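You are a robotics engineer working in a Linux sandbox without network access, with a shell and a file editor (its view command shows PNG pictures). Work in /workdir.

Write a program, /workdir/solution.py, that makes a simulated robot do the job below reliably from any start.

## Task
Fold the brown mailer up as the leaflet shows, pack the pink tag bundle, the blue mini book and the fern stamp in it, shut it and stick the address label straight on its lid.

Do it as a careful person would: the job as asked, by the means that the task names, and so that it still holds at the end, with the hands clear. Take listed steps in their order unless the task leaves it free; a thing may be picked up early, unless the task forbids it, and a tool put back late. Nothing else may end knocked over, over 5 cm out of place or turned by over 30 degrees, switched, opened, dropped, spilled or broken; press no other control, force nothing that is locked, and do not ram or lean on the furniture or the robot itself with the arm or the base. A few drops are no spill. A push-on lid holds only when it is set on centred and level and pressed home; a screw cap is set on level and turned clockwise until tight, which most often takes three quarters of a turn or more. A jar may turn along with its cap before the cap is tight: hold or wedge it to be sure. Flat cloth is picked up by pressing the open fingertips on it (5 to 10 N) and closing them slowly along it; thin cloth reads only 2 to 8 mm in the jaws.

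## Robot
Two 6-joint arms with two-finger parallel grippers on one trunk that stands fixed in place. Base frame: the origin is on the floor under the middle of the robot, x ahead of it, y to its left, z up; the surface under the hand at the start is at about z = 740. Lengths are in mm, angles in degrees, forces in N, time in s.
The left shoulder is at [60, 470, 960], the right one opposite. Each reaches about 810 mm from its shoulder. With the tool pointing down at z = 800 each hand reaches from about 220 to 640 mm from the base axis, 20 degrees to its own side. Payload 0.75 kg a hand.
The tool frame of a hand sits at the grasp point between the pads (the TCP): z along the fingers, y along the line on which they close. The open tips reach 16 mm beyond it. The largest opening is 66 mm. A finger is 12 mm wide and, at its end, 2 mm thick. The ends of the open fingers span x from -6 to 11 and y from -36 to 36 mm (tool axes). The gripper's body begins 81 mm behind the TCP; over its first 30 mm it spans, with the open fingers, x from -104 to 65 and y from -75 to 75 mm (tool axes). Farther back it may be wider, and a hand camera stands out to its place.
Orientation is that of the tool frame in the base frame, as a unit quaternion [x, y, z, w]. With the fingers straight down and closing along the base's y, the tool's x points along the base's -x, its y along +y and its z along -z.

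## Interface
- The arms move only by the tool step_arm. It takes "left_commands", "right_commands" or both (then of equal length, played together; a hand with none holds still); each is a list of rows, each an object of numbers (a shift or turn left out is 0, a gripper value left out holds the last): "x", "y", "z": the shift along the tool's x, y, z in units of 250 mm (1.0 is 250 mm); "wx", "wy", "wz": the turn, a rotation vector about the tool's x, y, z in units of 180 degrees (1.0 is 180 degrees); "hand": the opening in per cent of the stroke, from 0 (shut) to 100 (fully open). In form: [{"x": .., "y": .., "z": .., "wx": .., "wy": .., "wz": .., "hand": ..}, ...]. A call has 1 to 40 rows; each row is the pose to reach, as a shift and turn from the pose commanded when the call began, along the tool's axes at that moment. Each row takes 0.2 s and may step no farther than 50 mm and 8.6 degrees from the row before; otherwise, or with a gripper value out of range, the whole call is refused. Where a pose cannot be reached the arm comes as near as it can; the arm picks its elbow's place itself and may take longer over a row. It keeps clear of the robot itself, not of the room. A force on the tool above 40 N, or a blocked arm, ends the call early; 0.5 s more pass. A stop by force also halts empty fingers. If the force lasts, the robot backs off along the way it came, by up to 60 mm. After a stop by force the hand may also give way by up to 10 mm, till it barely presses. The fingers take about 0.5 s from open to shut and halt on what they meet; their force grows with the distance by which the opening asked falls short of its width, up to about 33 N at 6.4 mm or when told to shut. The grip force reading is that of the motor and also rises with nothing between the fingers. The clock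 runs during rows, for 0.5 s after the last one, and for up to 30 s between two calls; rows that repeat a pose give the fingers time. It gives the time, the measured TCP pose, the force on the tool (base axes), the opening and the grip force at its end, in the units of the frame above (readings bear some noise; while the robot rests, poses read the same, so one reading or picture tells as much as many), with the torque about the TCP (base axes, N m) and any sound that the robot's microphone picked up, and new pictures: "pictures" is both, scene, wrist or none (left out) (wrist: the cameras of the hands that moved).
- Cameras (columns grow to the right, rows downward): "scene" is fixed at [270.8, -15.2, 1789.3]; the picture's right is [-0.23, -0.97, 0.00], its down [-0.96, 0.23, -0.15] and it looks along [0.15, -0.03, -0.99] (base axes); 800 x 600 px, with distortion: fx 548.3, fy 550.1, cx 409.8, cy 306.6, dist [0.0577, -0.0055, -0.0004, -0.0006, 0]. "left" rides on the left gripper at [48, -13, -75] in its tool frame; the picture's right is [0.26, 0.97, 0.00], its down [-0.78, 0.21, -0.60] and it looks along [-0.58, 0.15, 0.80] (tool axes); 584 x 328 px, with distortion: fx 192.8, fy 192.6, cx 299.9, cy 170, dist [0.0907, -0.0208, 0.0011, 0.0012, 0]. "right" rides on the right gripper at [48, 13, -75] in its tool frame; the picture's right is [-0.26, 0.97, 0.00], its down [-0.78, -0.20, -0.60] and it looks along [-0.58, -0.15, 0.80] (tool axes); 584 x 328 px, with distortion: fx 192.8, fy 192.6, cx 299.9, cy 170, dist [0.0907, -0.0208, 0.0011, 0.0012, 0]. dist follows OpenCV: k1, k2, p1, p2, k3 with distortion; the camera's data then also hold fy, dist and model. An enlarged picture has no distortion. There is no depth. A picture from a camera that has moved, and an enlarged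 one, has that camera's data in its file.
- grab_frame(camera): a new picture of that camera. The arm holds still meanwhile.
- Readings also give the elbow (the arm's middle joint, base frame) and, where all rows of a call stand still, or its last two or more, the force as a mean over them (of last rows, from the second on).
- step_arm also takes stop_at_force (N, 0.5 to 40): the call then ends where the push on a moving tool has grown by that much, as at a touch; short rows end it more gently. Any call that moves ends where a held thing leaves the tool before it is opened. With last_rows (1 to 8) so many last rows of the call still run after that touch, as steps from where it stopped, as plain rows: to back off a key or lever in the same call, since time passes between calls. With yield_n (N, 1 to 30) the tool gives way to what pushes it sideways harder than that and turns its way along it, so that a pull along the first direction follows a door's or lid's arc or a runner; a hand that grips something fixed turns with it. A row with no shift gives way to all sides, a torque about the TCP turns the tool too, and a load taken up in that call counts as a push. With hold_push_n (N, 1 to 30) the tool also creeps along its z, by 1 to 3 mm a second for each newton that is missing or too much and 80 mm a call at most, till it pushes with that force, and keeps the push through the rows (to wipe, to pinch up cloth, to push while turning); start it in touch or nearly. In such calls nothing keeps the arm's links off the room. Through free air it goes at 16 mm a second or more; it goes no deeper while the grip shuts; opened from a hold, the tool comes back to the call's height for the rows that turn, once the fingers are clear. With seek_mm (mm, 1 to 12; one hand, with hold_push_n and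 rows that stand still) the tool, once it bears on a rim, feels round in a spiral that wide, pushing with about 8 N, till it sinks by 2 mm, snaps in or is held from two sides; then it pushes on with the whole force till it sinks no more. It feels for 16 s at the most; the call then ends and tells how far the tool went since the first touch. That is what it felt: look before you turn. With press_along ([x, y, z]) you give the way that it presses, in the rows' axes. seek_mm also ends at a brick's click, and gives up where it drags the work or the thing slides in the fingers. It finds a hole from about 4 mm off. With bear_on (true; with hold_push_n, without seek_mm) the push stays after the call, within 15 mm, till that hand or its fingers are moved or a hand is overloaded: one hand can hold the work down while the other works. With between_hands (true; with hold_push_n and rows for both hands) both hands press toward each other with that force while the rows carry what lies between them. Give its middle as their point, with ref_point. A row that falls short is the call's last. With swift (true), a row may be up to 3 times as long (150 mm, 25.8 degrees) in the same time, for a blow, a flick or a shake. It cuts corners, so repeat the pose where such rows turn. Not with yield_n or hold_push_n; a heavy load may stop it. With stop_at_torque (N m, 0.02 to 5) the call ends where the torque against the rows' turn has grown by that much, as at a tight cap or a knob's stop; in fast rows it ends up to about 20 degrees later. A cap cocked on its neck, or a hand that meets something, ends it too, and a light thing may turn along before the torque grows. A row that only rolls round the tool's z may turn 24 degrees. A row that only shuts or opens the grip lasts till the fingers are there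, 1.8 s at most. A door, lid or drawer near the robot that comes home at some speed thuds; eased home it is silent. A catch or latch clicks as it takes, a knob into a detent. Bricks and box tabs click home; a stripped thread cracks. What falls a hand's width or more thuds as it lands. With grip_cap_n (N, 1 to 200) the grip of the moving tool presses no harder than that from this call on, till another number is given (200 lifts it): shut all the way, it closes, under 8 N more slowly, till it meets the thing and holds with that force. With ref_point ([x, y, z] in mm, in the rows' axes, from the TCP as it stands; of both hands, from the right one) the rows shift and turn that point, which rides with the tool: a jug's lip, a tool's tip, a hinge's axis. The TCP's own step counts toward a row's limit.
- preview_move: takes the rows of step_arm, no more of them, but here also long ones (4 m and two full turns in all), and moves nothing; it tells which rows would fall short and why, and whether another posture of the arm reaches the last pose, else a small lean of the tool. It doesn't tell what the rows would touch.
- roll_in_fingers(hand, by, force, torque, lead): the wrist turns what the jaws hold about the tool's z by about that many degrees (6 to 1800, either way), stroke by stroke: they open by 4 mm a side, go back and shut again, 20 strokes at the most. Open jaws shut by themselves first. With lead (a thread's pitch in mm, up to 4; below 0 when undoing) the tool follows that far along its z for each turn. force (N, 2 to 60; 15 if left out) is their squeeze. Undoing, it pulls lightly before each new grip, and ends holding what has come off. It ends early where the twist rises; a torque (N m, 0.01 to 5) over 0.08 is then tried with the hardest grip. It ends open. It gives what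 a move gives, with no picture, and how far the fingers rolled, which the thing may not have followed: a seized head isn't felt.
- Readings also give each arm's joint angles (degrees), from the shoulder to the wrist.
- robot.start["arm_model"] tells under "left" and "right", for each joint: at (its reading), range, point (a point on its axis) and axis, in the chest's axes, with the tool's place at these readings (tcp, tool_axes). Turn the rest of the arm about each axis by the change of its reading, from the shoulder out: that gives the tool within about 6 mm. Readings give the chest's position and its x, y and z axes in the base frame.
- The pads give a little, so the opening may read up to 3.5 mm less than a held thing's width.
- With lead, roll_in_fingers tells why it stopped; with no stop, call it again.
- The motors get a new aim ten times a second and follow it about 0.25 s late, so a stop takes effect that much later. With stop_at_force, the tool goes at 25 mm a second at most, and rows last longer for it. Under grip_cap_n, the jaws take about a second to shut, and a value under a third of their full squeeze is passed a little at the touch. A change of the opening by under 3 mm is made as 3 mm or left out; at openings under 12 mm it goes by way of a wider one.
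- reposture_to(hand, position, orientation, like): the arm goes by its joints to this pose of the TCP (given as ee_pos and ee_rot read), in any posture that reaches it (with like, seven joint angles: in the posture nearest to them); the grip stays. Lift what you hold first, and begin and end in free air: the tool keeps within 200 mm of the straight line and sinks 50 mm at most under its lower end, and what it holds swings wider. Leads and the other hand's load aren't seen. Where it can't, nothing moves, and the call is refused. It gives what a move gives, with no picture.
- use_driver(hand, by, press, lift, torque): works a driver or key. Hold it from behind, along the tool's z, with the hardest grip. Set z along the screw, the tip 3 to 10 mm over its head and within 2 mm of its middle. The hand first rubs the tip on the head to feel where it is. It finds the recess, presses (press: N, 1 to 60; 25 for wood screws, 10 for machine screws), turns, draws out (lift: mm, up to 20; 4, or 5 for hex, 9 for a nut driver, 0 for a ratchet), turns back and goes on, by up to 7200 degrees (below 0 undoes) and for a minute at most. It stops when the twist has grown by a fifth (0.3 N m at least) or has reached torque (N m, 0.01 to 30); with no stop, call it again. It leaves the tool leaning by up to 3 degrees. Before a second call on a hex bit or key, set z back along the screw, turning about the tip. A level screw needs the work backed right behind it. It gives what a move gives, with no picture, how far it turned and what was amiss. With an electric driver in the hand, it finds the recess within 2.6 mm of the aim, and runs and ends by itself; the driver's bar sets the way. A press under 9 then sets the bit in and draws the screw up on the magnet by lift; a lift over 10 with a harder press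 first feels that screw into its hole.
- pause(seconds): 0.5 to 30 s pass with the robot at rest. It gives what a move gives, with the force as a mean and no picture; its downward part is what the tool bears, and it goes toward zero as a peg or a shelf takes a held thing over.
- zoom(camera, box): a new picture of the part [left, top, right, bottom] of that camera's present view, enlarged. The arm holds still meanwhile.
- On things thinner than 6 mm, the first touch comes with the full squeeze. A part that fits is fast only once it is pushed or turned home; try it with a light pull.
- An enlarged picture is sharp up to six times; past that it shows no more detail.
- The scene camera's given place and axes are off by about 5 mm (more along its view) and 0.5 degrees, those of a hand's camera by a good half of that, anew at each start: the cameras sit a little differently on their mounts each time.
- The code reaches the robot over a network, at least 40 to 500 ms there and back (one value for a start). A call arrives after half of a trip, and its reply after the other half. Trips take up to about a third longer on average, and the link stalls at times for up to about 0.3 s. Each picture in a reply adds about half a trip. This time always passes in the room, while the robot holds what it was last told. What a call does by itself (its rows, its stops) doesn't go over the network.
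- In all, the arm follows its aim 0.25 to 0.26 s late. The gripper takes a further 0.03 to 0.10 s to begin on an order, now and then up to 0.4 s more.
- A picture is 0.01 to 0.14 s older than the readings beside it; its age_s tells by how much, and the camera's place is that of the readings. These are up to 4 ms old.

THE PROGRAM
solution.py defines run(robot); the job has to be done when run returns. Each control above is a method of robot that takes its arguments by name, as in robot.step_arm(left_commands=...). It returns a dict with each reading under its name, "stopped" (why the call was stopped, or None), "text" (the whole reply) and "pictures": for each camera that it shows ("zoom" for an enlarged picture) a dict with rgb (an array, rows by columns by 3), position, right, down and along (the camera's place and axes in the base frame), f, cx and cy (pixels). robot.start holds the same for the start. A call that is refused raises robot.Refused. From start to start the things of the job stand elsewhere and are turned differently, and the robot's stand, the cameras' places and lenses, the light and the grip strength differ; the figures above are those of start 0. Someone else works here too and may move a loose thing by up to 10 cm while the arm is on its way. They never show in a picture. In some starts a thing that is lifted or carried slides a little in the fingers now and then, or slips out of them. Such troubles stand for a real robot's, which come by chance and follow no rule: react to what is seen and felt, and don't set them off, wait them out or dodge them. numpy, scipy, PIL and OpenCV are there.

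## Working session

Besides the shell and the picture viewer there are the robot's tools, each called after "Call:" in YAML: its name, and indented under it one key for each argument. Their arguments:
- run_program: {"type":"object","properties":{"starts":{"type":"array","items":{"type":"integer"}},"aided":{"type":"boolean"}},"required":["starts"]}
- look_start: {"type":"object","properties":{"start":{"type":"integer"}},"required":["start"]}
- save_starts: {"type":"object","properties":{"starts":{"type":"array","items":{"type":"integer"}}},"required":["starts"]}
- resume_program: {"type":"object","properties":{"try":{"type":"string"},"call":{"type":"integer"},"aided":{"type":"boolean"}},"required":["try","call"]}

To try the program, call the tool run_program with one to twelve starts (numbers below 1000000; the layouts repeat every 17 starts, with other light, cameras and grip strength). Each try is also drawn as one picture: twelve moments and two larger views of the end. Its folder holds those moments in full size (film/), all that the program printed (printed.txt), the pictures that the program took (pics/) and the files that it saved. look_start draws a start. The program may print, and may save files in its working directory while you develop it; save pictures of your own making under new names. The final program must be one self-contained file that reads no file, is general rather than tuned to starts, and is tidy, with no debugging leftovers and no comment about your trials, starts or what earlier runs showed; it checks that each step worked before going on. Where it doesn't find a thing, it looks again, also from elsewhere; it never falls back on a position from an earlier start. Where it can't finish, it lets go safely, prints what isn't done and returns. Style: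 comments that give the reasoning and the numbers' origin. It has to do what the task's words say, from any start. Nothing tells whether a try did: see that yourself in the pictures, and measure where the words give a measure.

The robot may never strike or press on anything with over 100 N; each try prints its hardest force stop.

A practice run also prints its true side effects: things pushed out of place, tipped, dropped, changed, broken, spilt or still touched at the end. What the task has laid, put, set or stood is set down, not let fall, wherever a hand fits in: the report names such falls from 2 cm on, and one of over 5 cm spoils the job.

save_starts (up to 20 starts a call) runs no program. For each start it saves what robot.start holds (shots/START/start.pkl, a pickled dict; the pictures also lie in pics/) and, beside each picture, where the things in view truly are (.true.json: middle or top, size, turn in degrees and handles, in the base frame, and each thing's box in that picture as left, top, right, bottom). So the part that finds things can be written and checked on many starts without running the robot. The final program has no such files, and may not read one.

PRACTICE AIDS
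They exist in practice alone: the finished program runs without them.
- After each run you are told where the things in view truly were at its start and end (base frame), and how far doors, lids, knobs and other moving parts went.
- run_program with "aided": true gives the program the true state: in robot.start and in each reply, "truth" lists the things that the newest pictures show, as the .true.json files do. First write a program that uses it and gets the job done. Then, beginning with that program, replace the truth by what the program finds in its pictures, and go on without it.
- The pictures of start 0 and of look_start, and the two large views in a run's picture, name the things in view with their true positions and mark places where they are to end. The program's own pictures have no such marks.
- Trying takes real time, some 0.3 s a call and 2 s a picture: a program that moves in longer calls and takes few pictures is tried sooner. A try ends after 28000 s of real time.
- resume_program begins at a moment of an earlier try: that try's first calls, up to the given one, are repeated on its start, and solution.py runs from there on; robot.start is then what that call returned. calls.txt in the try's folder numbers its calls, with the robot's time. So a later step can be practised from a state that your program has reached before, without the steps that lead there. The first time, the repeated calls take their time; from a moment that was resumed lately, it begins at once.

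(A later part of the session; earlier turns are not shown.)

```bash
cd /workdir && cat src/a_base.py src/b_model.py src/c_view.py src/d_arm.py
```

```text
import re

import numpy as np
import cv2
from scipy.spatial.transform import Rotation as Rot

X, Y, Z = np.eye(3)
TABLE = 740.0           # height of the table top, from the task


def vec(*x):
    return np.array(x, float)


def unit(v):
    v = np.asarray(v, float)
    return v / np.linalg.norm(v)


def turn(rotvec):
    """Rotation matrix of a rotation vector in degrees."""
    return cv2.Rodrigues(np.radians(np.asarray(rotvec, float)))[0]


def turn_of(R):
    """Rotation vector of a matrix, in degrees."""
    return np.degrees(Rot.from_matrix(R).as_rotvec())


def axes(z, y):
    """Tool orientation with the fingers along z, closing as nearly as possible along y."""
    z = unit(z)
    y = unit(np.asarray(y, float) - z * np.dot(y, z))
    return np.column_stack([np.cross(y, z), y, z])


def cosd(a):
    return np.cos(np.radians(a))


def sind(a):
    return np.sin(np.radians(a))


def wrap(a, period=360.0):
    return (a + period / 2) % period - period / 2


def pointing(heading, tilt, roll=0.0):
    """Tool axes for fingers that point to this compass heading, tilt degrees below the level.

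    With no roll the jaws close on a level line and the camera hangs under the hand.
    """
    return turn(Z * heading) @ turn(Y * (tilt - 90)) @ np.diag([-1.0, 1, -1]) @ turn(Z * roll)


# ---------------------------------------------------------------- the mailer
# Mailer axes: u from the front wall to the back wall, v to the left, w up from the table;
# the origin is under the middle of the bottom. Measures are those of the flat blank, in mm.
CARD = 3.0


def mirrored(half):
    return half + [(u, -v) for u, v in reversed(half)]


def build_panels():
    """name: (parent, point on the crease, axis of folding, outline), parents first."""
    panels = {
        'bottom': (None, (0, 0), Z, mirrored([(-61.5, 93.3), (61.5, 93.3)])),
        'front': ('bottom', (-61.5, 0), Y, mirrored(
            [(-61.5, 90), (-134, 90), (-134, 11), (-127, 8), (-124, 2)])),
        'back': ('bottom', (61.5, 0), -Y, mirrored([(61.5, 90), (134.5, 90)])),
        'lid': ('back', (134.5, 0), -Y, mirrored([(134.5, 82), (255, 82)])),
        'flap': ('lid', (255, 0), -Y, mirrored(
            [(255, 77), (300, 77), (310, 74.3), (317.3, 67), (320, 57)])),
    }
    ear = [(65.3, 89.7), (65.5, 143), (69.5, 146.5), (116.6, 146.5), (130.1, 122.2), (133, 89.7)]
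    wing = [(137.3, 81.7), (139.5, 92), (143.7, 101.9), (156.4, 117.8), (171, 131.8),
            (187.9, 145.2), (224.9, 145.2), (246.4, 81.7)]
    for s, n in ((1, 'L'), (-1, 'R')):
        def side(points, su=1):
            return [(su * u, s * v) for u, v in points]
        panels['front ear ' + n] = ('front', (0, s * 89.7), s * X, side(ear, -1))
        panels['back ear ' + n] = ('back', (0, s * 89.7), s * X, side(ear))
        panels['wing ' + n] = ('lid', (0, s * 81.7), s * X, side(wing))
        panels['outer ' + n] = ('bottom', (0, s * 93.3), s * X, side(
            [(-62.7, 93.3), (-62.7, 166.5), (62.7, 166.5), (62.7, 93.3)]))
        panels['top ' + n] = ('outer ' + n, (0, s * 166.5), s * X, side(
            [(-59.3, 166.5), (-59.3, 173.1), (59.3, 173.1), (59.3, 166.5)]))
        panels['inner ' + n] = ('top ' + n, (0, s * 173.1), s * X, side(
            [(-59.3, 173.1), (-56.1, 243.4), (-44, 243.4), (-43, 246.4), (-23, 246.4), (-22, 243.4),
             (22, 243.4), (23, 246.4), (43, 246.4), (44, 243.4), (56.1, 243.4), (59.3, 173.1)]))
    return panels


PANELS = build_panels()
NAMES = list(PANELS)
SLOTS = [[(su * u, sv * v) for u, v in ((20, 84.4), (45.4, 84.4), (45.4, 89.2), (20, 89.2))]
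         for su in (1, -1) for sv in (1, -1)]


def flat_cell(u, v):
    """Row and column of a point of the blank in FLAT, whose cells are half a millimetre wide."""
    return (np.clip(np.rint(2 * (u + 150)), 0, 979).astype(int),
            np.clip(np.rint(2 * (v + 260)), 0, 1039).astype(int))


def build_flat():
    flat = np.full((980, 1040), -1, np.int16)
    shapes = [(i, p[3]) for i, p in enumerate(PANELS.values())] + [(-1, s) for s in SLOTS]
    for i, outline in shapes:
        row, col = flat_cell(*np.array(outline, float).T)
        cv2.fillPoly(flat, [np.column_stack([col, row]).astype(np.int32)], i)
    return flat


FLAT = build_flat()     # which panel each point of the blank belongs to


def build_rims(step=4.0):
    """Points along all cut edges and creases: panel, place, outward normal, whether cut."""
    rims = []
    shapes = [(i, p[3]) for i, p in enumerate(PANELS.values())] + [(0, s) for s in SLOTS]
    for i, outline in shapes:
        outline = np.array(outline, float)
        for a, b in zip(outline, np.roll(outline, -1, 0)):
            length = np.linalg.norm(b - a)
            count = int(length / step) if length > 7 else 0
            for k in range(count):
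                p = a + (b - a) * (k + 0.5) / count
                n = vec(a[1] - b[1], b[0] - a[0]) / length
                if FLAT[flat_cell(*(p - 1.2 * n))] != i:
                    n = -n
                beyond = FLAT[flat_cell(*(p + 1.2 * n))]
                if beyond != i:
                    rims.append((i, *p, *n, beyond < 0))
    rims = np.array(rims)
    zero = np.zeros(len(rims))
    return (rims[:, 0].astype(int), np.column_stack([rims[:, 1:3], zero + CARD / 2]),
            np.column_stack([rims[:, 3:5], zero]), rims[:, 5] > 0)


RIM_PANEL, RIM_POINT, RIM_NORMAL, RIM_CUT = build_rims()


class Mailer:
    """Where the mailer lies and how far each crease is folded, in degrees."""

    def __init__(self, x, y, yaw, folds=None):
        self.x, self.y, self.yaw = x, y, yaw
        self.folds = {name: 0.0 for name in NAMES}
        self.folds.update(folds or {})

    def copy(self, folds=None):
        return Mailer(self.x, self.y, self.yaw, {**self.folds, **(folds or {})})

    @property
    def R(self):
        return turn(Z * self.yaw)

    def at(self, u, v, w):
        return vec(self.x, self.y, TABLE) + self.R @ vec(u, v, w)

    def local(self, p):
        return (p - vec(self.x, self.y, TABLE)) @ self.R

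    def frames(self):
        """Per panel, the turn and shift that take its points from the flat blank to the room."""
        frames = {}
        for name, (parent, crease, axis, _) in PANELS.items():
            if parent is None:
                frames[name] = (self.R, vec(self.x, self.y, TABLE))
            else:
                R, t = frames[parent]
                Q, c = turn(axis * self.folds[name]), vec(*crease, CARD / 2)
                frames[name] = (R @ Q, t + R @ (c - Q @ c))
        return (np.array([f[0] for f in frames.values()]), np.array([f[1] for f in frames.values()]))

    def point(self, name, u, v, w=CARD / 2):
        """Where a point of the flat blank now is."""
        Rs, ts = self.frames()
        i = NAMES.index(name)
        return Rs[i] @ vec(u, v, w) + ts[i]

    def hits(self, eye, targets):
        """First panel on each line from eye through a target, and how far along (1: the target)."""
        first, nearest = np.full(len(targets), -1), np.full(len(targets), np.inf)
        for i, (R, t) in enumerate(zip(*self.frames())):
            start, along = (eye - t) @ R, (targets - eye) @ R
            face = CARD if start[2] > CARD / 2 else 0.0
            s = (face - start[2]) / np.where(np.abs(along[:, 2]) < 1e-9, 1e-9, along[:, 2])
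            p = start + s[:, None] * along
            hit = (FLAT[flat_cell(p[:, 0], p[:, 1])] == i) & (s > 0) & (s < nearest)
            first[hit], nearest[hit] = i, s[hit]
        return first, nearest


# ---------------------------------------------------------------- pictures
class View:
    """A picture with its camera."""

    def __init__(self, picture):
        self.rgb = picture['rgb']
        self.eye = np.array(picture['position'], float)
        R = np.column_stack([picture['right'], picture['down'], picture['along']]).astype(float)
        self.R = Rot.from_matrix(R).as_matrix()
        self.f = vec(picture['f'], picture.get('fy', picture['f']))
        self.c = vec(picture['cx'], picture['cy'])
        dist = picture.get('dist')
        self.dist = np.zeros(5) if dist is None else np.array(dist, float)

    def moved(self, R, shift, about):
        """The same picture with its camera turned about a point and shifted."""
        other = object.__new__(View)
        other.__dict__.update(self.__dict__)
        other.R, other.eye = R @ self.R, about + R @ (self.eye - about) + shift
        return other

    def pixel(self, points):
        p = (np.asarray(points, float) - self.eye) @ self.R
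        depth = np.maximum(p[..., 2], 1.0)
        # Far outside the picture the lens polynomial would fold points back into it.
        x, y = np.clip(p[..., 0] / depth, -2.2, 2.2), np.clip(p[..., 1] / depth, -2.2, 2.2)
        k1, k2, p1, p2, k3 = self.dist
        r2 = np.minimum(x * x + y * y, 3.2)
        g = 1 + r2 * (k1 + r2 * (k2 + r2 * k3))
        return self.c + self.f * np.stack([x * g + 2 * p1 * x * y + p2 * (r2 + 2 * x * x),
                                           y * g + 2 * p2 * x * y + p1 * (r2 + 2 * y * y)], -1)

    def rays(self, pixels):
        ideal = ((np.asarray(pixels, float) - self.c) / self.f).reshape(-1, 1, 2)
        xy = cv2.undistortPoints(ideal, np.eye(3), self.dist).reshape(-1, 2)
        return np.column_stack([xy, np.ones(len(xy))]) @ self.R.T

    def on_level(self, pixels, z):
        rays = self.rays(pixels)
        return self.eye + rays * ((z - self.eye[2]) / rays[:, 2])[:, None]

    def inside(self, pixels, margin=2):
        h, w = self.rgb.shape[:2]
        return ((pixels[..., 0] > margin) & (pixels[..., 0] < w - 1 - margin)
                & (pixels[..., 1] > margin) & (pixels[..., 1] < h - 1 - margin))

    def sample(self, pixels, image=None):
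        """Colours at a table (rows, columns, 2) of pixels; black outside the picture."""
        return cv2.remap(self.rgb if image is None else image, pixels.astype(np.float32), None,
                         cv2.INTER_LINEAR)

    def plan(self, xs, ys, z):
        """The picture laid on the level z: one row for each of xs, one column for each of ys."""
        grid = np.stack([*np.meshgrid(xs, ys, indexing='ij'), np.full((len(xs), len(ys)), z)], -1)
        return self.sample(self.pixel(grid))


def tints(rgb):
    """Log brightness, log red over green and log green over blue: shade changes only the first."""
    log = np.log(rgb.astype(np.float32) + 6)
    return np.stack([log.mean(-1), log[..., 0] - log[..., 1], log[..., 1] - log[..., 2]], -1)


# ---------------------------------------------------------------- arms
JOINTS = [0, 1, 3, 4, 5, 6]     # of the seven readings, the third is not a joint
TIP = vec(2, 0, 16)             # middle of the shut fingertips, in tool axes
STIFFNESS = vec(0.9, 4.6, 4.0, 0.3, 1.2, 0.2)       # of the joints, N m for each degree


class Failed(Exception):
    """A step did not work."""


class Arm:
    """Kinematics of one arm. Joint angles are as the motors read them; poses are true ones."""

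    def __init__(self, side, start):
        model = start['arm_model'][side]
        chest = vec(*start['chest position'])
        self.side, self.sign = side, 1 if side == 'left' else -1
        self.home = np.array(model['at'])[JOINTS]
        self.range = np.array(model['range'])[JOINTS]
        self.points = np.array(model['point'])[JOINTS] + chest
        self.axes = np.array([unit(a) for a in np.array(model['axis'])[JOINTS]])
        self.tool = (vec(*model['tcp']) + chest, Rot.from_matrix(np.array(model['tool_axes']).T).as_matrix())
        self.offsets = np.zeros(6)      # true joint angles less their readings
        self.mount = np.zeros(6)        # turn and shift of the camera on its mount
        self.q = self.home.copy()       # last reading
        self.aim = self.home.copy()     # where the joints are meant to be
        self.told = self.tool           # the pose last commanded
        self.way = np.zeros(6)          # which way each joint last turned
        self.trim = np.zeros(6)         # what the model of the lag misses
        self.opening = 100.0
        self.push = np.zeros(3)         # the force that the fingertips are to exert

    def chain(self, q):
        """Joint axes, points on them and the tool pose for these angles."""
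        R, t, joint_axes, points = np.eye(3), np.zeros(3), [], []
        for axis, point, angle in zip(self.axes, self.points, q - self.home):
            joint_axes.append(R @ axis)
            points.append(R @ point + t)
            Q = turn(axis * angle)
            t = t + R @ (point - Q @ point)
            R = R @ Q
        return np.array(joint_axes), np.array(points), R @ self.tool[0] + t, R @ self.tool[1]

    def pose(self, q=None):
        """True place of the fingertips' middle and the tool's axes."""
        _, _, p, R = self.chain((self.q if q is None else q) + self.offsets)
        return p + R @ TIP, R

    def miss(self):
        """From where the fingertips are meant to be to where they are."""
        return self.pose()[0] - self.pose(self.aim)[0]

    def solve(self, tip, R, q):
        """Joint angles near q for this pose, or None if it is out of reach."""
        q = q + self.offsets
        for _ in range(40):
            joint_axes, points, p, now = self.chain(q)
            p = p + now @ TIP
            miss = np.r_[tip - p, 200 * np.radians(turn_of(R @ now.T))]
            if np.abs(miss).max() < 0.02:
                return q - self.offsets
            J = np.vstack([np.cross(joint_axes, p - points).T, 200 * joint_axes.T])
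            step = np.degrees(np.linalg.solve(J.T @ J + 4 * np.eye(6), J.T @ miss))
            q = q + step * min(1, 20 / np.abs(step).max())
        return None

    def postures(self, tip, R):
        """All elbow-up joint angles within the joints' ranges that give this pose."""
        wrist = tip - 216 * R[:, 2] - self.points[1]
        heading = np.degrees(np.arctan2(wrist[1], wrist[0])) * self.axes[0][2]
        found = []
        for roll in (0, 90, 180, -90):
            q = self.solve(tip, R, vec(heading, 25, 90, roll, 50, 0))
            if q is not None:
                q = wrap(q)
                for c in (q, wrap(q * vec(1, 1, 1, 1, -1, 1) + vec(0, 0, 0, 180, 0, 180))):
                    c = self.solve(tip, R, c)
                    if c is not None and self.margin(c) > 0:
                        found.append(c)
                break
        return found

    def room(self, q, poses):
        """The least margin on the way from q through these poses; below zero if one is out of reach."""
        least = self.margin(q)
        for tip, R, *_ in poses:
            start, now = self.pose(q)
            for part in (0.25, 0.5, 0.75, 1):
                q = self.solve(start + (tip - start) * part, turn(turn_of(R @ now.T) * part) @ now, q)
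                if q is None:
                    return -99
                least = min(least, self.margin(q))
        return least

    def margin(self, q):
        """Degrees left to the nearest end of a joint's range; the elbow locks straight near 11."""
        return min((q - self.range[:, 0]).min(), (self.range[:, 1] - q).min(), q[2] - 20)

    def lag(self, q):
        """How far each joint sags under the arm's weight, and how far friction holds it back.

        The links weigh about 0.8, 0.9 and 0.85 kg; the joints give 0.15 degrees for each N m.
        """
        joint_axes, points, p, R = self.chain(q)
        torque = np.zeros(6)
        for kg, centre, joints in ((0.8, 0.45 * points[1] + 0.55 * points[2], 2),
                                   (0.9, (points[2] + points[4]) / 2, 3),
                                   (0.85, p + R @ vec(8, 0, -120), 6)):
            moments = np.cross(centre - points[:joints], -0.00981 * kg * Z)
            torque[:joints] += np.sum(moments * joint_axes[:joints], 1)
        return 0.15 * torque, vec(0.3, 0.24, 0.25, 0.25, 0.17, 0.35) + 0.07 * np.abs(torque)

    def order(self, q):
        """The pose to command so that the joints come to rest at q, exerting self.push."""
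        change = q - self.aim
        # Below 0.04 degrees a joint is not worth dragging through its band of friction.
        self.way = np.where(np.abs(change) > 0.04, np.sign(change), self.way)
        self.aim = q
        sag, band = self.lag(q)
        joint_axes, points, p, R = self.chain(q)
        strain = np.cross(joint_axes, p + R @ TIP - points) @ self.push / 1000 / STIFFNESS
        return self.chain(q - sag + self.way * band + strain + self.trim)[2:]

    def halted(self):
        """A stop makes the pose of that moment the commanded one, and the arm then sags from it."""
        sag, band = self.lag(self.q)
        self.told = self.chain(self.q - sag + np.clip(sag, -band, band))[2:]
        self.aim, self.way, self.push = self.q, np.sign(sag), np.zeros(3)


class Robot:
    """Both arms, moved by waypoints (fingertip place, tool axes, opening in per cent, push)."""

    def __init__(self, link):
        self.link = link
        self.left, self.right = self.arms = [Arm(side, link.start) for side in ('left', 'right')]
        self.clicks = 0
        self.note(link.start)

    def note(self, reply):
        self.reply = reply
        self.clicks += sum(line.count('click') for line in reply['text'].split('\n') if line.startswith('heard'))
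        for arm in self.arms:
            arm.q = np.array(reply[arm.side + '_joint angles'])[JOINTS]
            arm.read = (vec(*reply[arm.side + '_ee_pos']), Rot.from_quat(reply[arm.side + '_ee_rot']).as_matrix())
            arm.width = reply[arm.side + '_gripper_width']
            arm.force = vec(*reply[arm.side + '_contact_force'])
        return reply

    def plan(self, paths, step):
        """Joint angles and opening for each row, the hands passing their waypoints together."""
        state = {arm: (*arm.pose(arm.aim), arm.opening, arm.push) for arm in paths}
        rows = {arm: [] for arm in paths}
        q = {arm: arm.aim for arm in paths}
        for i in range(max(len(path) for path in paths.values())):
            goal = {}
            for arm, path in paths.items():
                given = list(path[i]) if i < len(path) else []
                goal[arm] = [old if new is None else new for old, new in zip(state[arm], given + [None] * 4)]
            turns = {arm: turn_of(goal[arm][1] @ state[arm][1].T) for arm in paths}
            # Room is left below a row's limits of 50 mm and 8.6 degrees for the lag's sake.
            count = max(int(np.ceil(max(np.linalg.norm(goal[arm][0] - state[arm][0]) / step,
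                                        np.linalg.norm(goal[arm][3] - state[arm][3]) / 3,
                                        np.linalg.norm(turns[arm]) / 5, 1) - 1e-6)) for arm in paths)
            for arm in paths:
                tip, R, _, push = state[arm]
                for part in np.arange(1, count + 1) / count:
                    q[arm] = arm.solve(tip + (goal[arm][0] - tip) * part, turn(turns[arm] * part) @ R, q[arm])
                    if q[arm] is None or arm.margin(q[arm]) < 0:
                        raise Failed('the %s hand cannot reach %s' % (arm.side, np.round(goal[arm][0])))
                    rows[arm].append((q[arm], goal[arm][2], push + (goal[arm][3] - push) * part))
            state = goal
        return rows

    def move(self, paths, step=25, **options):
        """Play the waypoints of one hand or both, at most step mm a row."""
        rows = self.plan(paths, step)
        first, count = 0, len(next(iter(rows.values())))
        while first < count:
            commands = {}
            for arm in rows:
                p0, R0 = arm.told
                commands[arm.side + '_commands'] = lines = []
                for q, arm.opening, arm.push in rows[arm][first:first + 40]:
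                    arm.told = p, R = arm.order(q)
                    numbers = np.r_[R0.T @ (p - p0) / 250, turn_of(R0.T @ R) / 180, arm.opening]
                    lines.append(dict(zip(('x', 'y', 'z', 'wx', 'wy', 'wz', 'hand'), map(float, numbers))))
            stopped = self.note(self.link.step_arm(**commands, **options))['stopped']
            if not stopped:
                first += 40
                continue
            for arm in rows:
                arm.halted()
            # Card that brushes both fingers counts as held; losing it is no reason to stop.
            row = re.search(r'row (\d+).*left the tool', stopped)
            if not row:
                raise Failed(stopped)
            first += max(int(row.group(1)) - 1, 0)

    def swing(self, arm, tip, R, later=()):
        """Go by the joints, through free air, into a posture that leaves room for the later poses."""
        options = arm.postures(tip, R)
        if not options:
            raise Failed('the %s hand cannot reach %s' % (arm.side, np.round(tip)))
        q = max(options, key=lambda c: min(arm.room(c, later), 15) - abs(c[3]) / 100 + (c[4] > 0))
        self.repose(arm, q)

    def repose(self, arm, q, splits=3):
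        """Go to these joint angles; where the robot finds no way, go by way of their half."""
        start = arm.q
        arm.aim, arm.trim, arm.push = start, np.zeros(6), np.zeros(3)
        p, R = arm.order(q)
        try:
            self.note(self.link.reposture_to(hand=arm.side, position=p.tolist(), like=np.insert(q, 2, 0).tolist(),
                                             orientation=Rot.from_matrix(R).as_quat().tolist()))
            arm.told = p, R
        except self.link.Refused as refusal:
            arm.aim = start
            if not splits:
                raise Failed(str(refusal))
            self.repose(arm, (start + q) / 2, splits - 1)
            self.repose(arm, q, splits - 1)

    def settle(self, *arms, within=1.0):
        """Trim the command until the fingertips are where they are meant to be; gives what is left.

        A hand that does not come nearer is touching something, and its trim is taken back.
        """
        before = {arm: (np.inf, arm.trim) for arm in arms}
        for _ in range(3):
            paths = {}
            for arm, (last, trim) in list(before.items()):
                off = np.linalg.norm(arm.miss())
                if off > 0.8 * last and off > 3:
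                    arm.trim, paths[arm] = trim, [()]
                    del before[arm]
                elif off > within:
                    before[arm], paths[arm] = (off, arm.trim), [arm.pose(arm.aim)]
                    # A joint that was dragged to the end of its band shows what the model misses.
                    lag = np.where((arm.aim - arm.q) * arm.way > 0, arm.aim - arm.q, 0)
                    arm.trim, arm.aim = arm.trim + lag * min(1, 6 / off), arm.q
            if not paths:
                break
            self.move(paths)
        return max(np.linalg.norm(arm.miss()) for arm in arms)
```

```bash
cd /workdir && cat src/e_fit.py src/f_survey.py dev.py mock.py q.sh p.sh g.py k.py t5.py
```

```text
# ---------------------------------------------------------------- fitting the model to pictures
def refine(residuals, x, sigma, scale, rounds=4):
    """Robust least squares from x, with a prior of width sigma about zero; also gives its spread."""
    for _ in range(rounds):
        r = residuals(x)
        J = np.array([(residuals(x + 0.01 * e) - r) / 0.01 for e in np.eye(len(x))]).T
        weight = 1 / (scale ** 2 + r ** 2)
        H = J.T @ (weight[:, None] * J) + np.diag(1 / sigma ** 2)
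        x = x - np.linalg.solve(H, J.T @ (weight * r) + x / sigma ** 2)
    return x, np.sqrt(np.diag(np.linalg.inv(H)))


def is_card(tint):
    return (tint[..., 0] > 3.6) & (tint[..., 1] > 0) & (tint[..., 2] > 0.1)


def is_mat(tint):
    return (tint[..., 0] > 3.3) & (tint[..., 1] < -0.1)


class Shot:
    """A picture as taken, which yields its true view once the camera's errors are known."""

    def __init__(self, picture, arm=None):
        self.given, self.arm = View(picture), arm
        self.tint = cv2.GaussianBlur(tints(self.given.rgb), (0, 0), 0.7)
        if arm:
            self.q = arm.q
            self.tcp, self.R = arm.chain(arm.q)[2:]

    def view(self, scene_error):
        if not self.arm:
            return self.given.moved(turn(scene_error[:3]), scene_error[3:], self.given.eye)
        p, R = self.arm.chain(self.q + self.arm.offsets)[2:]
        mount = self.arm.mount
        return self.given.moved(R @ turn(mount[:3]) @ self.R.T, p + R @ mount[3:] - self.tcp, self.tcp)


def rim_points(frames, eye, rims):
    """These rim points on the face that the eye sees, with the outward normal and the tangent."""
    R = frames[0][RIM_PANEL[rims]]
    p = np.einsum('nij,nj->ni', R, RIM_POINT[rims]) + frames[1][RIM_PANEL[rims]]
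    face = R[:, :, 2]
    p = p + face * np.sign(np.sum((eye - p) * face, 1))[:, None] * CARD / 2
    normal = np.einsum('nij,nj->ni', R, RIM_NORMAL[rims])
    return p, normal, np.cross(face, normal)


def rim_pixels(view, frames, rims):
    """Those of the rim points that lie in the picture, their pixels and their outward normals there."""
    p, normal, tangent = rim_points(frames, view.eye, rims)
    pixels = view.pixel(p)
    along = view.pixel(p + tangent) - pixels
    across = np.column_stack([-along[:, 1], along[:, 0]]) / (np.linalg.norm(along, axis=1)[:, None] + 1e-9)
    across *= np.sign(np.sum((view.pixel(p + normal) - pixels) * across, 1))[:, None]
    seen = view.inside(pixels, 4) & ((p - view.eye) @ view.R[:, 2] > 30)
    return rims[seen], pixels[seen], across[seen]


def edges_on_mat(shot, view, frames, reach):
    """Where card gives way to the green mat within reach pixels of each cut edge of the model."""
    rims, pixels, across = rim_pixels(view, frames, np.flatnonzero(RIM_CUT))
    if not len(rims):
        return rims, pixels, across
    s = np.arange(-reach - 2, reach + 2.1, 0.5)
    line = view.sample(pixels[:, None] + s[None, :, None] * across[:, None], shot.tint)
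    s = s[4:-4]
    level = line[..., 1] + 0.5 * line[..., 0]
    score = (level[:, 2:-6] - level[:, 6:-2]) * is_card(line[:, :-8]) * is_mat(line[:, 8:])
    score = score * np.exp(-0.25 * (s / reach) ** 2)
    near = np.abs(s - s[score.argmax(1), None]) < 1.6
    slope = np.maximum(0, -np.gradient(level, axis=1))[:, 4:-4] ** 2 * near + 1e-12
    pixels = pixels + ((slope * s).sum(1) / slope.sum(1))[:, None] * across
    found = score.max(1) > 0.15
    return rims[found], pixels[found], across[found]


def misfit(view, frames, edges):
    """Pixels by which the model misses each edge that was found."""
    rims, pixels, across = edges
    return np.sum((view.pixel(rim_points(frames, view.eye, rims)[0]) - pixels) * across, 1)


def trace_blank(shot, view, mailer):
    """The flat blank's edges in one picture, whose camera may be some degrees off."""
    frames = mailer.frames()
    about = shot.tcp if shot.arm else mailer.at(0, 0, 0)

    def shifted(x):
        return view.moved(turn(x[:3]), x[3:], about)
    x = np.zeros(6)
    for reach in (30, 22, 16, 10, 6, 4, 3, 2, 2) if shot.arm else (10, 6, 4, 3, 2, 2):
        edges = edges_on_mat(shot, shifted(x), frames, reach)
        if len(edges[0]) < 40:
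            return None
        x, _ = refine(lambda x: misfit(shifted(x), frames, edges), x, vec(3, 3, 3, 8, 8, 8), max(0.6, reach / 2))
    good = np.abs(misfit(shifted(x), frames, edges)) < 1
    return [part[good] for part in edges] if good.mean() > 0.7 else None


def find_blank(shot):
    """Rough place of the flat blank: where its outline has card inside and the mat outside."""
    cell = 3.0
    xs, ys = np.arange(-150, 900, cell), np.arange(-600, 600, cell)
    tint = tints(shot.given.plan(xs, ys, TABLE + CARD))
    mat, card = is_mat(tint).astype(np.float32), is_card(tint).astype(np.float32)
    span = np.arange(-120, 121) * cell
    offsets = np.stack(np.meshgrid(span, span, indexing='ij'), -1)
    best = (0, None)
    for yaw in range(-90, 91, 3):
        blank = (FLAT[flat_cell(*np.moveaxis(offsets @ turn(Z * yaw)[:2, :2], -1, 0))] >= 0).astype(np.float32)
        outside = cv2.dilate(blank, np.ones((9, 9))) - blank
        inside = blank - cv2.erode(blank, np.ones((9, 9)))
        score = (cv2.matchTemplate(mat, outside - blank, cv2.TM_CCORR)
                 + 0.3 * cv2.matchTemplate(card, inside, cv2.TM_CCORR)) / outside.sum()
        row, col = np.unravel_index(score.argmax(), score.shape)
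        if score[row, col] > best[0]:
            best = (score[row, col], Mailer(xs[row + 120], ys[col + 120], yaw))
    return best[1] if best[0] > 0.4 else None


def calibrate(traced, mailer, arms):
    """Fit the blank's place, the joints' offsets and all cameras' errors to the traced edges.

    The priors are the task's figures: joints some degrees off, cameras half a degree and 5 mm.
    """
    def apply(x):
        for arm, part in zip(arms, (x[9:21], x[21:33])):
            arm.offsets, arm.mount = part[:6], part[6:]
        return Mailer(mailer.x + x[0], mailer.y + x[1], mailer.yaw + x[2]), x[3:9]

    def residuals(x):
        blank, scene_error = apply(x)
        frames = blank.frames()
        return np.concatenate([misfit(shot.view(scene_error), frames, edges) for shot, edges in traced])
    sigma = np.r_[20, 20, 5, [0.5] * 3, [5] * 3, np.tile(np.r_[[2.5] * 6, [0.3] * 3, [3] * 3], 2)]
    x = np.zeros(33)
    for scale in (20, 6, 2):
        x, _ = refine(residuals, x, sigma, scale, 3)
    return (*apply(x), np.median(np.abs(residuals(x))))


# ---------------------------------------------------------------- first look
def park(bot, *arms):
    """Hands out to the sides, clear of the table and of the scene camera's view."""
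    for arm in arms:
        bot.swing(arm, vec(250, arm.sign * 520, 1080), pointing(0, 90))


def shoot(bot, arm=None):
    camera = arm.side if arm else 'scene'
    return Shot(bot.link.grab_frame(camera=camera)['pictures'][camera], arm)


def survey(bot):
    """Find the flat blank, and use it as a target to measure the errors of arms and cameras."""
    park(bot, *bot.arms)
    shot = shoot(bot)
    mailer = find_blank(shot)
    edges = mailer and trace_blank(shot, shot.given, mailer)
    if not edges:
        raise Failed('the flat mailer is not in sight')
    traced = [(shot, edges)]
    for arm in bot.arms:
        s = arm.sign
        # Postures like those of the work: from the side, the front and the back, rolled both ways.
        for x, y, heading, tilt, roll in ((310, 200, -60, 88, 0), (310, 170, -90, 60, 80), (270, 40, -10, 70, 80),
                                          (270, 60, 0, 75, 0), (320, -30, -60, 75, -70), (340, 130, -90, 55, -90),
                                          (440, 130, -130, 70, -60), (430, 120, -140, 75, 10), (370, 120, -90, 70, 0)):
            bot.swing(arm, vec(x, s * y, 880), pointing(s * heading, tilt, s * roll))
            bot.note(bot.link.pause(seconds=0.5))
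            shot = shoot(bot, arm)
            edges = trace_blank(shot, shot.view(None), mailer)
            if edges:
                traced.append((shot, edges))
        park(bot, arm)
    mailer, bot.scene_error, spread = calibrate(traced, mailer, bot.arms)
    print([len(t[1][0]) for t in traced],spread)
    return mailer


# ---- dev helpers
import pickle
np.set_printoptions(precision=1, suppress=True, linewidth=220)
LOG=[]
class Spy:
    def __init__(s,r): s.r=r; s.start=r.start; s.Refused=r.Refused; s.n=0
    def __getattr__(s,name):
        f=getattr(s.r,name)
        def g(**k):
            r=f(**k); s.n+=1
            for l in r['text'].split('\n'):
                if name in('step_arm','reposture_to') and not l.startswith(('t:','left_','right_','chest','left joints','right joints','taken')): print('NOTE',s.n,l[:250])
            return r
        return g
def thing(r,name):
    for t in r.get('truth',[]):
        if t['name']==name: return t
def true_folds(r):
    out={}
    for t in r.get('truth',[]):
        if 'now' in t:
            w=t['name'].split()[2:]; s={'left':' L','right':' R'}.get(w[0],''); w=' '.join(w[1:] if s else w)
            out[{'front wall':'front','back wall':'back','tuck flap':'flap','lid wing':'wing','outer wall':'outer','wall top':'top','inner wall':'inner'}.get(w,w)+s]=t['now']
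    return out
def true_mailer(r):
    m=thing(r,'brown mailer'); return Mailer(m['centre'][0],m['centre'][1],wrap(m['yaw']+90),true_folds(r))
def report(bot,tag,M,arm=None,pic=True):
    r=bot.link.grab_frame(camera='scene') if pic else bot.reply
    m=thing(r,'brown mailer'); s=''
    for a in ([arm] if arm else []):
        s+=' tip %s aim %s F %s'%(M.local(a.pose()[0]),M.local(a.pose(a.aim)[0]),a.force@M.R)
    print(bot.link.n,tag,s,{k:round(v) for k,v in sorted(true_folds(r).items()) if abs(v)>1},m and (m['centre'],m['yaw']+90,m['tilt']))
def offs11(bot):
    bot.left.offsets=vec(1.405,.948,-1.082,-3.385,.161,-1.043); bot.right.offsets=vec(-.257,.206,.111,.123,-.035,2.455)
def end(): print("\n"*4000)

import base64,os
import io,traceback
STATE=None
class Pk(pickle.Pickler):
    def persistent_id(s,o): return o.__name__ if isinstance(o,type) and o.__module__==Arm.__module__ else None
class Unpk(pickle.Unpickler):
    def persistent_load(s,n): return globals()[n]
def save(bot,name,**more):
    d={'arms':[a.__dict__ for a in bot.arms],'bot':{k:v for k,v in bot.__dict__.items() if k not in('link','left','right','arms','reply')},'n':bot.link.n,'more':more}
    with open('ck_%s.pkl'%name,'wb') as f: Pk(f).dump(d)
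    print('CHECKPOINT',name,'call',bot.link.n)
def begin(link):
    if STATE is None: return Robot(Spy(link)),{}
    d=Unpk(io.BytesIO(base64.b64decode(STATE))).load(); bot=object.__new__(Robot); bot.link=Spy(link); bot.link.n=d['n']; bot.arms=[]
    for a in d['arms']: arm=object.__new__(Arm); arm.__dict__.update(a); bot.arms.append(arm)
    bot.left,bot.right=bot.arms; bot.__dict__.update(d['bot']); bot.reply=link.start
    if 'MOCK' in globals(): MOCK.adopt(bot,d['more'])
    return bot,d['more']
SEEN={}
def rep(bot,tag,M,arm=None,cam='scene'):
    r=bot.link.grab_frame(camera=cam); m=thing(r,'brown mailer'); f=true_folds(r); SEEN.update(f); s=''
    if arm: s=' tip %s err %s F %s'%(M.local(arm.pose()[0]).round(),(arm.pose()[0]-arm.pose(arm.aim)[0])@M.R,(arm.force@M.R).round())
    print(bot.link.n,tag,s,' '.join('%s=%.0f'%(k.replace(' ',''),v) for k,v in sorted(f.items()) if abs(v)>1.5),m and '@%.0f,%.0f,%.0f y%.0f t%s'%(*m['centre'],m['yaw']+90,m['tilt']))
    return m
def peek(bot,arm,p,half=36):
    px=shoot(bot,arm).view(None).pixel(p); x,y=int(np.clip(px[0],half*1.5,583-half*1.5)),int(np.clip(px[1],half,327-half))
    return bot.link.zoom(camera=arm.side,box=[x-int(half*1.5),y-half,x+int(half*1.5),y+half])
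def part_name(t):
    w=t['name'].split()[2:]; s={'left':' L','right':' R'}.get(w[0],''); w=' '.join(w[1:] if s else w)
    return {'front wall':'front','back wall':'back','tuck flap':'flap','lid wing':'wing','outer wall':'outer','wall top':'top','inner wall':'inner'}.get(w,w)+s
def centre_of(n):
    o=np.array(PANELS[n][3],float); return (o.min(0)+o.max(0))/2
def all_truth(bot,cams=('scene','left','right'),guess=None):
    T={}
    for c in cams: T.update({t['name']:t for t in bot.link.grab_frame(camera=c).get('truth',[])})
    m=T.get('brown mailer')
    if m is None or 'MOCK' in globals(): return None,T,set()
    parts={part_name(t):t for t in T.values() if 'now' in t}
    M=Mailer(m['centre'][0],m['centre'][1],wrap(m['yaw']+90),{**(guess or {}),**{n:t['now'] for n,t in parts.items()}})
    free=set()
    for n in parts:
        p=PANELS[n][0]
        while p!='bottom': free.add(p); p=PANELS[p][0]
    free=sorted(free-set(parts))
    if free:
        from scipy.optimize import least_squares
        f=lambda x:np.concatenate([M.copy(dict(zip(free,x))).point(n,*centre_of(n))-vec(*t['centre']) for n,t in parts.items()])
        M.folds.update(zip(free,least_squares(f,[M.folds[n] for n in free]).x))
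    return M,T,set(parts)|set(free)
def state(bot,tag,guess=None,cams=('scene','left','right')):
    M,T,known=all_truth(bot,cams,guess)
    if M: print(bot.link.n,tag,' '.join('%s=%.0f'%(n.replace(' ',''),M.folds[n]) for n in NAMES if n in known and abs(M.folds[n])>1.5),'@%.0f,%.0f y%.0f'%(M.x,M.y,M.yaw),'?',[n for n in NAMES[1:] if n not in known and M.folds[n]])
    return M
"""kinematic stand-in: python3 mock.py start  (runs solution.py; checks row limits, reach; renders a crude picture)"""
import sys,pickle,json,copy,numpy as np,cv2
G={'__name__':'__main__'}; exec(compile(open('solution.py').read(),'solution.py','exec'),G); globals().update({k:v for k,v in G.items() if k[0]!='_'})
class Refused(Exception): pass
G['STIFFNESS']*=1e6
def hand_pts(w):
    P=[]
    for z in (-81,-111): P+=[(x,y,z) for x in(-22,22) for y in(-75,-37,0,37,75)]+[(x,y,z) for x in(-104,-60,65) for y in(-28,28)]
    P+=[(x,y,-200) for x in(-35,35) for y in(-35,35)]
    for sg in(1,-1): P+=[(x,sg*(w/2+y),z) for x,y,z in((-17,25,-46),(36,25,-46),(-10,14,-15),(22,14,-15))]
    return np.array(P,float)
WARN={}
def warn(k,v,n):
    if k not in WARN or n>WARN[k]+3: print('MOCK call',n,k,v)
    WARN[k]=n
class Mock:
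    Refused=Refused
    def __init__(s,k):
        s.start=pickle.load(open(f'shots/{k}/start.pkl','rb')); T=json.load(open(f'shots/{k}/pics/000_scene.true.json'))
        if isinstance(T,dict): T=[v for v in T.values() if isinstance(v,list)][0]
        s.start['truth']=s.truth=T; s.M=true_mailer(s.start); s.t=0; s.n=0; s.n0=0
        s.arms={h:Arm(h,s.start) for h in('left','right')}; s.mount={}
        for h,a in s.arms.items():
            a.w=66; p=s.start['pictures'][h]; tcp,R=a.tool
            s.mount[h]=(R.T@(p['position']-tcp),R.T@np.column_stack([p['right'],p['down'],p['along']])); a.aim=a.q
    def adopt(s,bot,more):
        for a in bot.arms:
            b=s.arms[a.side]; b.q=a.q.copy(); b.told=a.told; b.aim=b.solve(a.told[0]+a.told[1]@TIP,a.told[1],a.q)
        s.n0=bot.link.n
        if 'M' in more: s.M=more['M']
    def pic(s,c):
        p=dict(s.start['pictures'][c])
        if c!='scene':
            a=s.arms[c]; tcp,R=a.chain(a.q)[2:]; p['position']=tcp+R@s.mount[c][0]; p['right'],p['down'],p['along']=(R@s.mount[c][1]).T
        v=View(p); h,w=p['rgb'].shape[:2]; px=np.stack(np.meshgrid(np.arange(w),np.arange(h)),-1).reshape(-1,2)
        i,_=s.M.hits(v.eye,v.eye+v.rays(px)); p['rgb']=np.where(i[:,None]>=0,[170,140,100],[50,100,75]).astype(np.uint8).reshape(h,w,3); return p
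    def reply(s,cams=()):
        r={'t':round(s.t,1),'stopped':None,'text':'t: 0','pictures':{c:s.pic(c) for c in cams},'truth':s.truth}; s.n+=1
        for h,a in s.arms.items():
            p,R=a.chain(a.q)[2:]
            r.update({h+'_ee_pos':p,h+'_ee_rot':Rot.from_matrix(R).as_quat(),h+'_joint angles':np.insert(a.q,2,0),h+'_gripper_width':a.w,h+'_contact_force':[0,0,0],h+'_grasp_force':0,h+'_mean force':[0,0,0]})
        return r
    def land(s,a,p,R,like):
        q=a.solve(p+R@TIP,R,like)
        if q is None or a.margin(q)<-3: raise Refused('unreachable %s %s'%(a.side,p))
        if np.abs(q-a.aim).max()>25 and like is a.aim: print('MOCK: joint jump',a.side,(q-a.aim).round())
        P=p+hand_pts(a.w)@R.T; n=s.n+s.n0+1
        if abs(q[4])<14: warn(a.side+' singular',q.round(),n)
        if a.margin(q)<4: warn(a.side+' limit',q.round(),n)
        m=(P[:,0]<190)&(P[:,2]<840)
        if m.any(): warn(a.side+' platform',P[m][0].round(),n)
        if P[:-16,2].min()<762: warn(a.side+' low',P[P[:,2].argmin()].round(),n)
        a.P=P
        for o in s.arms.values():
            if o is not a and hasattr(o,'P') and np.linalg.norm(P[:,None]-o.P,axis=2).min()<30: warn('hands near',np.linalg.norm(P[:,None]-o.P,axis=2).min().round(),n)
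        d=q-a.aim; a.way=np.where(abs(d)>1e-3,np.sign(d),a.way); a.aim=q; a.told=(p,R); sag,band=a.lag(q); a.q=np.clip(a.q,q+sag-band,q+sag+band)
    def step_arm(s,pictures=None,**k):
        for h,a in s.arms.items():
            rows=k.get(h+'_commands')
            if not rows: continue
            assert 1<=len(rows)<=40; p0,R0=a.told
            for r in rows:
                p=p0+R0@vec(r['x'],r['y'],r['z'])*250; R=R0@turn(vec(r['wx'],r['wy'],r['wz'])*180)
                if np.linalg.norm(p-a.told[0])>50 or np.linalg.norm(turn_of(R@a.told[1].T))>8.6: raise Refused('row too long %s %s'%(p-a.told[0],turn_of(R@a.told[1].T)))
                s.land(a,p,R,a.aim); a.w=r['hand']*.66
            n=len(rows)
        s.t+=0.2*n+0.7
        if k.get('grip_cap_n')==15: return {**s.reply(),'text':'heard: click, click'}
        return s.reply([h for h in s.arms if k.get(h+'_commands')]*(pictures in('wrist','both'))+['scene']*(pictures in('scene','both')))
    def reposture_to(s,hand,position,orientation,like):
        s.land(s.arms[hand],vec(*position),Rot.from_quat(orientation).as_matrix(),np.array(like)[JOINTS]); s.t+=2.5; return s.reply()
    def pause(s,seconds): s.t+=seconds; return s.reply()
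    def preview_move(s,**k): return {'text':'ok'}
    def grab_frame(s,camera): s.n+=1; return {'text':'','pictures':{camera:s.pic(camera)},'truth':s.truth}
    def zoom(s,camera,box): s.n+=1; return {'text':'','pictures':{'zoom':s.pic(camera)},'truth':s.truth}
if __name__=='__main__':
    G['end']=lambda:None
    for k in sys.argv[1:]:
        m=Mock(int(k)); G['MOCK']=m; import os; os.makedirs('/tmp/mock',exist_ok=True); os.chdir('/tmp/mock'); G['run'](m); os.chdir('/workdir'); print('start',k,'t',round(m.t),'calls',m.n)
sh p.sh $1 400 | sed -E 's/(front|back)ear[LR]=[89][0-9] //g; s/(outer|top|inner)[LR]=(8[0-9]|9[0-9]|10[0-9]) //g; s/(back|front)=(8[89]|90) //g; s/ \? \[.*//' | cut -c1-${2:-200}
d=$(ls -d runs/${1}* | tail -1); echo $d; grep -v '^$' $d/printed.txt | cut -c1-${2:-260}
# usage: g.py run pattern cols scale [start [end [step]]]
import sys,glob
from util import *
run=sorted(glob.glob('runs/'+(sys.argv[1] if sys.argv[1]!='last' else '')+'*'))[-1]
fs=sorted(glob.glob(f'{run}/pics/{sys.argv[2]}.png'))
a=[int(x) for x in sys.argv[5:]]+[None]*3
fs=fs[a[0]:a[1]:a[2]]
print(run,len(fs))
grid(fs,int(sys.argv[3]),'view/g.png',float(sys.argv[4]))
exec(open('t5.py').read().split("if __name__")[0])
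np.set_printoptions(precision=0,suppress=True,linewidth=200)
st=pickle.load(open('shots/16/start.pkl','rb')); L,Rr=Arm('left',st),Arm('right',st)
def hand_cloud(w):
    P={}
    g=lambda *r:np.stack(np.meshgrid(*[np.linspace(a,b,max(2,int((b-a)/9)+1)) for a,b in r]),-1).reshape(-1,3)
    P['rail']=g((-22,22),(-75,75),(-111,-81)); P['knob']=np.vstack([g((-104,-50),(-25,25),(-111,-81)),g((-50,0),(-12,12),(-111,-81))])
    P['cam']=g((22,65),(-35,35),(-111,-70)); P['base']=g((-35,35),(-38,38),(-230,-111))
    F=[]
    for sg in(1,-1):
        for d in range(24,98,6):
            e=min(d,62); F+=[(x,sg*(w/2+y),16-d) for x in np.linspace(-4-.21*e,8+.4*e,4) for y in(.087*d,min(23,2+.47*e))]
    P['finger']=np.array(F); return P
EDT={}
for i,n in enumerate(NAMES): EDT[n]=cv2.distanceTransform((FLAT!=i).astype(np.uint8),cv2.DIST_L2,5)/2
def clear(tip,R,opening,M,skip=(),lim=10):
    out={}; Rs,ts=M.frames()
    for part,P in hand_cloud(opening*.66).items():
        W=tip+(P-TIP)@R.T
        for i,n in enumerate(NAMES):
            if part=='finger' and n in skip: continue
            l=(W-ts[i])@Rs[i]; d=np.hypot(EDT[n][flat_cell(l[:,0],l[:,1])],np.maximum(0,abs(l[:,2]-1.5)-1.5)).min()
            if d<lim: out[part+'>'+n]=round(d)
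        d=np.hypot(np.maximum(0,W[:,0]-185),np.maximum(0,W[:,2]-833)).min()
        if d<15: out[part+'>platform']=round(d)
    return out
def follow(arm,poses):
    res=[]
    for q in arm.postures(*poses[0][:2]):
        qs=[q]
        for p in poses[1:]:
            q=arm.solve(p[0],p[1],q)
            if q is None: break
            qs.append(q)
        else:
            qs=np.array(qs); res.append('margin %.0f j5 %.0f..%.0f j4 %.0f..%.0f j6 %.0f..%.0f elbow %.0f'%(min(map(arm.margin,qs)),qs[:,4].min(),qs[:,4].max(),qs[:,3].min(),qs[:,3].max(),qs[:,5].min(),qs[:,5].max(),qs[:,2].min()))
    return res
_HC={}
def fast(tip,R,opening,fr,names,skip=()):
    """least clearance of the hand (fingers ignored for panels in skip) -> (value, what)"""
    if opening not in _HC:
        H=hand_cloud(opening*.66); _HC[opening]=(np.vstack(list(H.values()))-TIP,np.concatenate([[k]*len(v) for k,v in H.items()]))
    P,lab=_HC[opening]; W=tip+P@R.T; best=(99,'')
    for n in names:
        i=NAMES.index(n); l=(W-fr[1][i])@fr[0][i]; d=np.hypot(EDT[n][flat_cell(l[:,0],l[:,1])],np.maximum(0,abs(l[:,2]-1.5)-1.5))
        if n in skip: d=np.where(lab=='finger',d*4,d)
        j=d.argmin(); best=min(best,(d[j],lab[j]+'>'+n))
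    d=np.hypot(np.maximum(0,W[:,0]-185),np.maximum(0,W[:,2]-833))-12; best=min(best,(d.min(),'platform'))
    d=W[:,2]-743; best=min(best,(d.min(),'table'))
    return best
import glob,pickle,json,sys,time
exec(''.join(open(f).read() for f in sorted(glob.glob('src/*.py'))))
from util import grid
def layout(k):
    T=json.load(open(f'shots/{k}/pics/000_scene.true.json'))
    if isinstance(T,dict): T=[v for v in T.values() if isinstance(v,list)][0]
    for c in('left','right'):
        U=json.load(open(f'shots/{k}/pics/000_{c}.true.json'))
        if isinstance(U,dict): U=[v for v in U.values() if isinstance(v,list)][0]
        T+=U
    return {t['name']:t for t in T}
if __name__=='__main__':
  ims=[]
  for k in range(17):
    T=layout(k); im=np.full((330,480,3),255,np.uint8); P=lambda p:np.int32([[(480-q[1])/2,(780-q[0])/2] for q in p])
    m=T['brown mailer']; M=Mailer(*m['centre'][:2],m['yaw']+90)
    for n,p in PANELS.items(): cv2.polylines(im,[P([M.at(u,v,0) for u,v in p[3]])],True,(60,100,150))
    for n,c in (('pink tag bundle',(200,0,255)),('blue mini book',(255,0,0)),('fern stamp',(0,130,0)),('address label',(0,0,0))):
        if n not in T: print(k,'no',n); continue
        t=T[n]; R=turn(Z*t['yaw']); sz=t['size']; c0=vec(*t['centre'])
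        cv2.polylines(im,[P([c0+R@vec(a*sz[0]/2,b*sz[1]/2,0) for a,b in((1,1),(1,-1),(-1,-1),(-1,1))])],True,c,2)
        if n=='address label': cv2.polylines(im,[P([c0+R@vec(a*60,38+b*60,0) for a,b in((1,1),(1,-1),(-1,-1),(-1,1))])],True,c,2)
    cv2.line(im,(0,297),(480,297),(0,0,0)); cv2.putText(im,str(k),(5,20),0,.7,(0,0,0)); cv2.rectangle(im,(0,0),(479,329),(150,150,150)); ims.append(im)
  grid(ims,5,'view/g.png',0.75)
```

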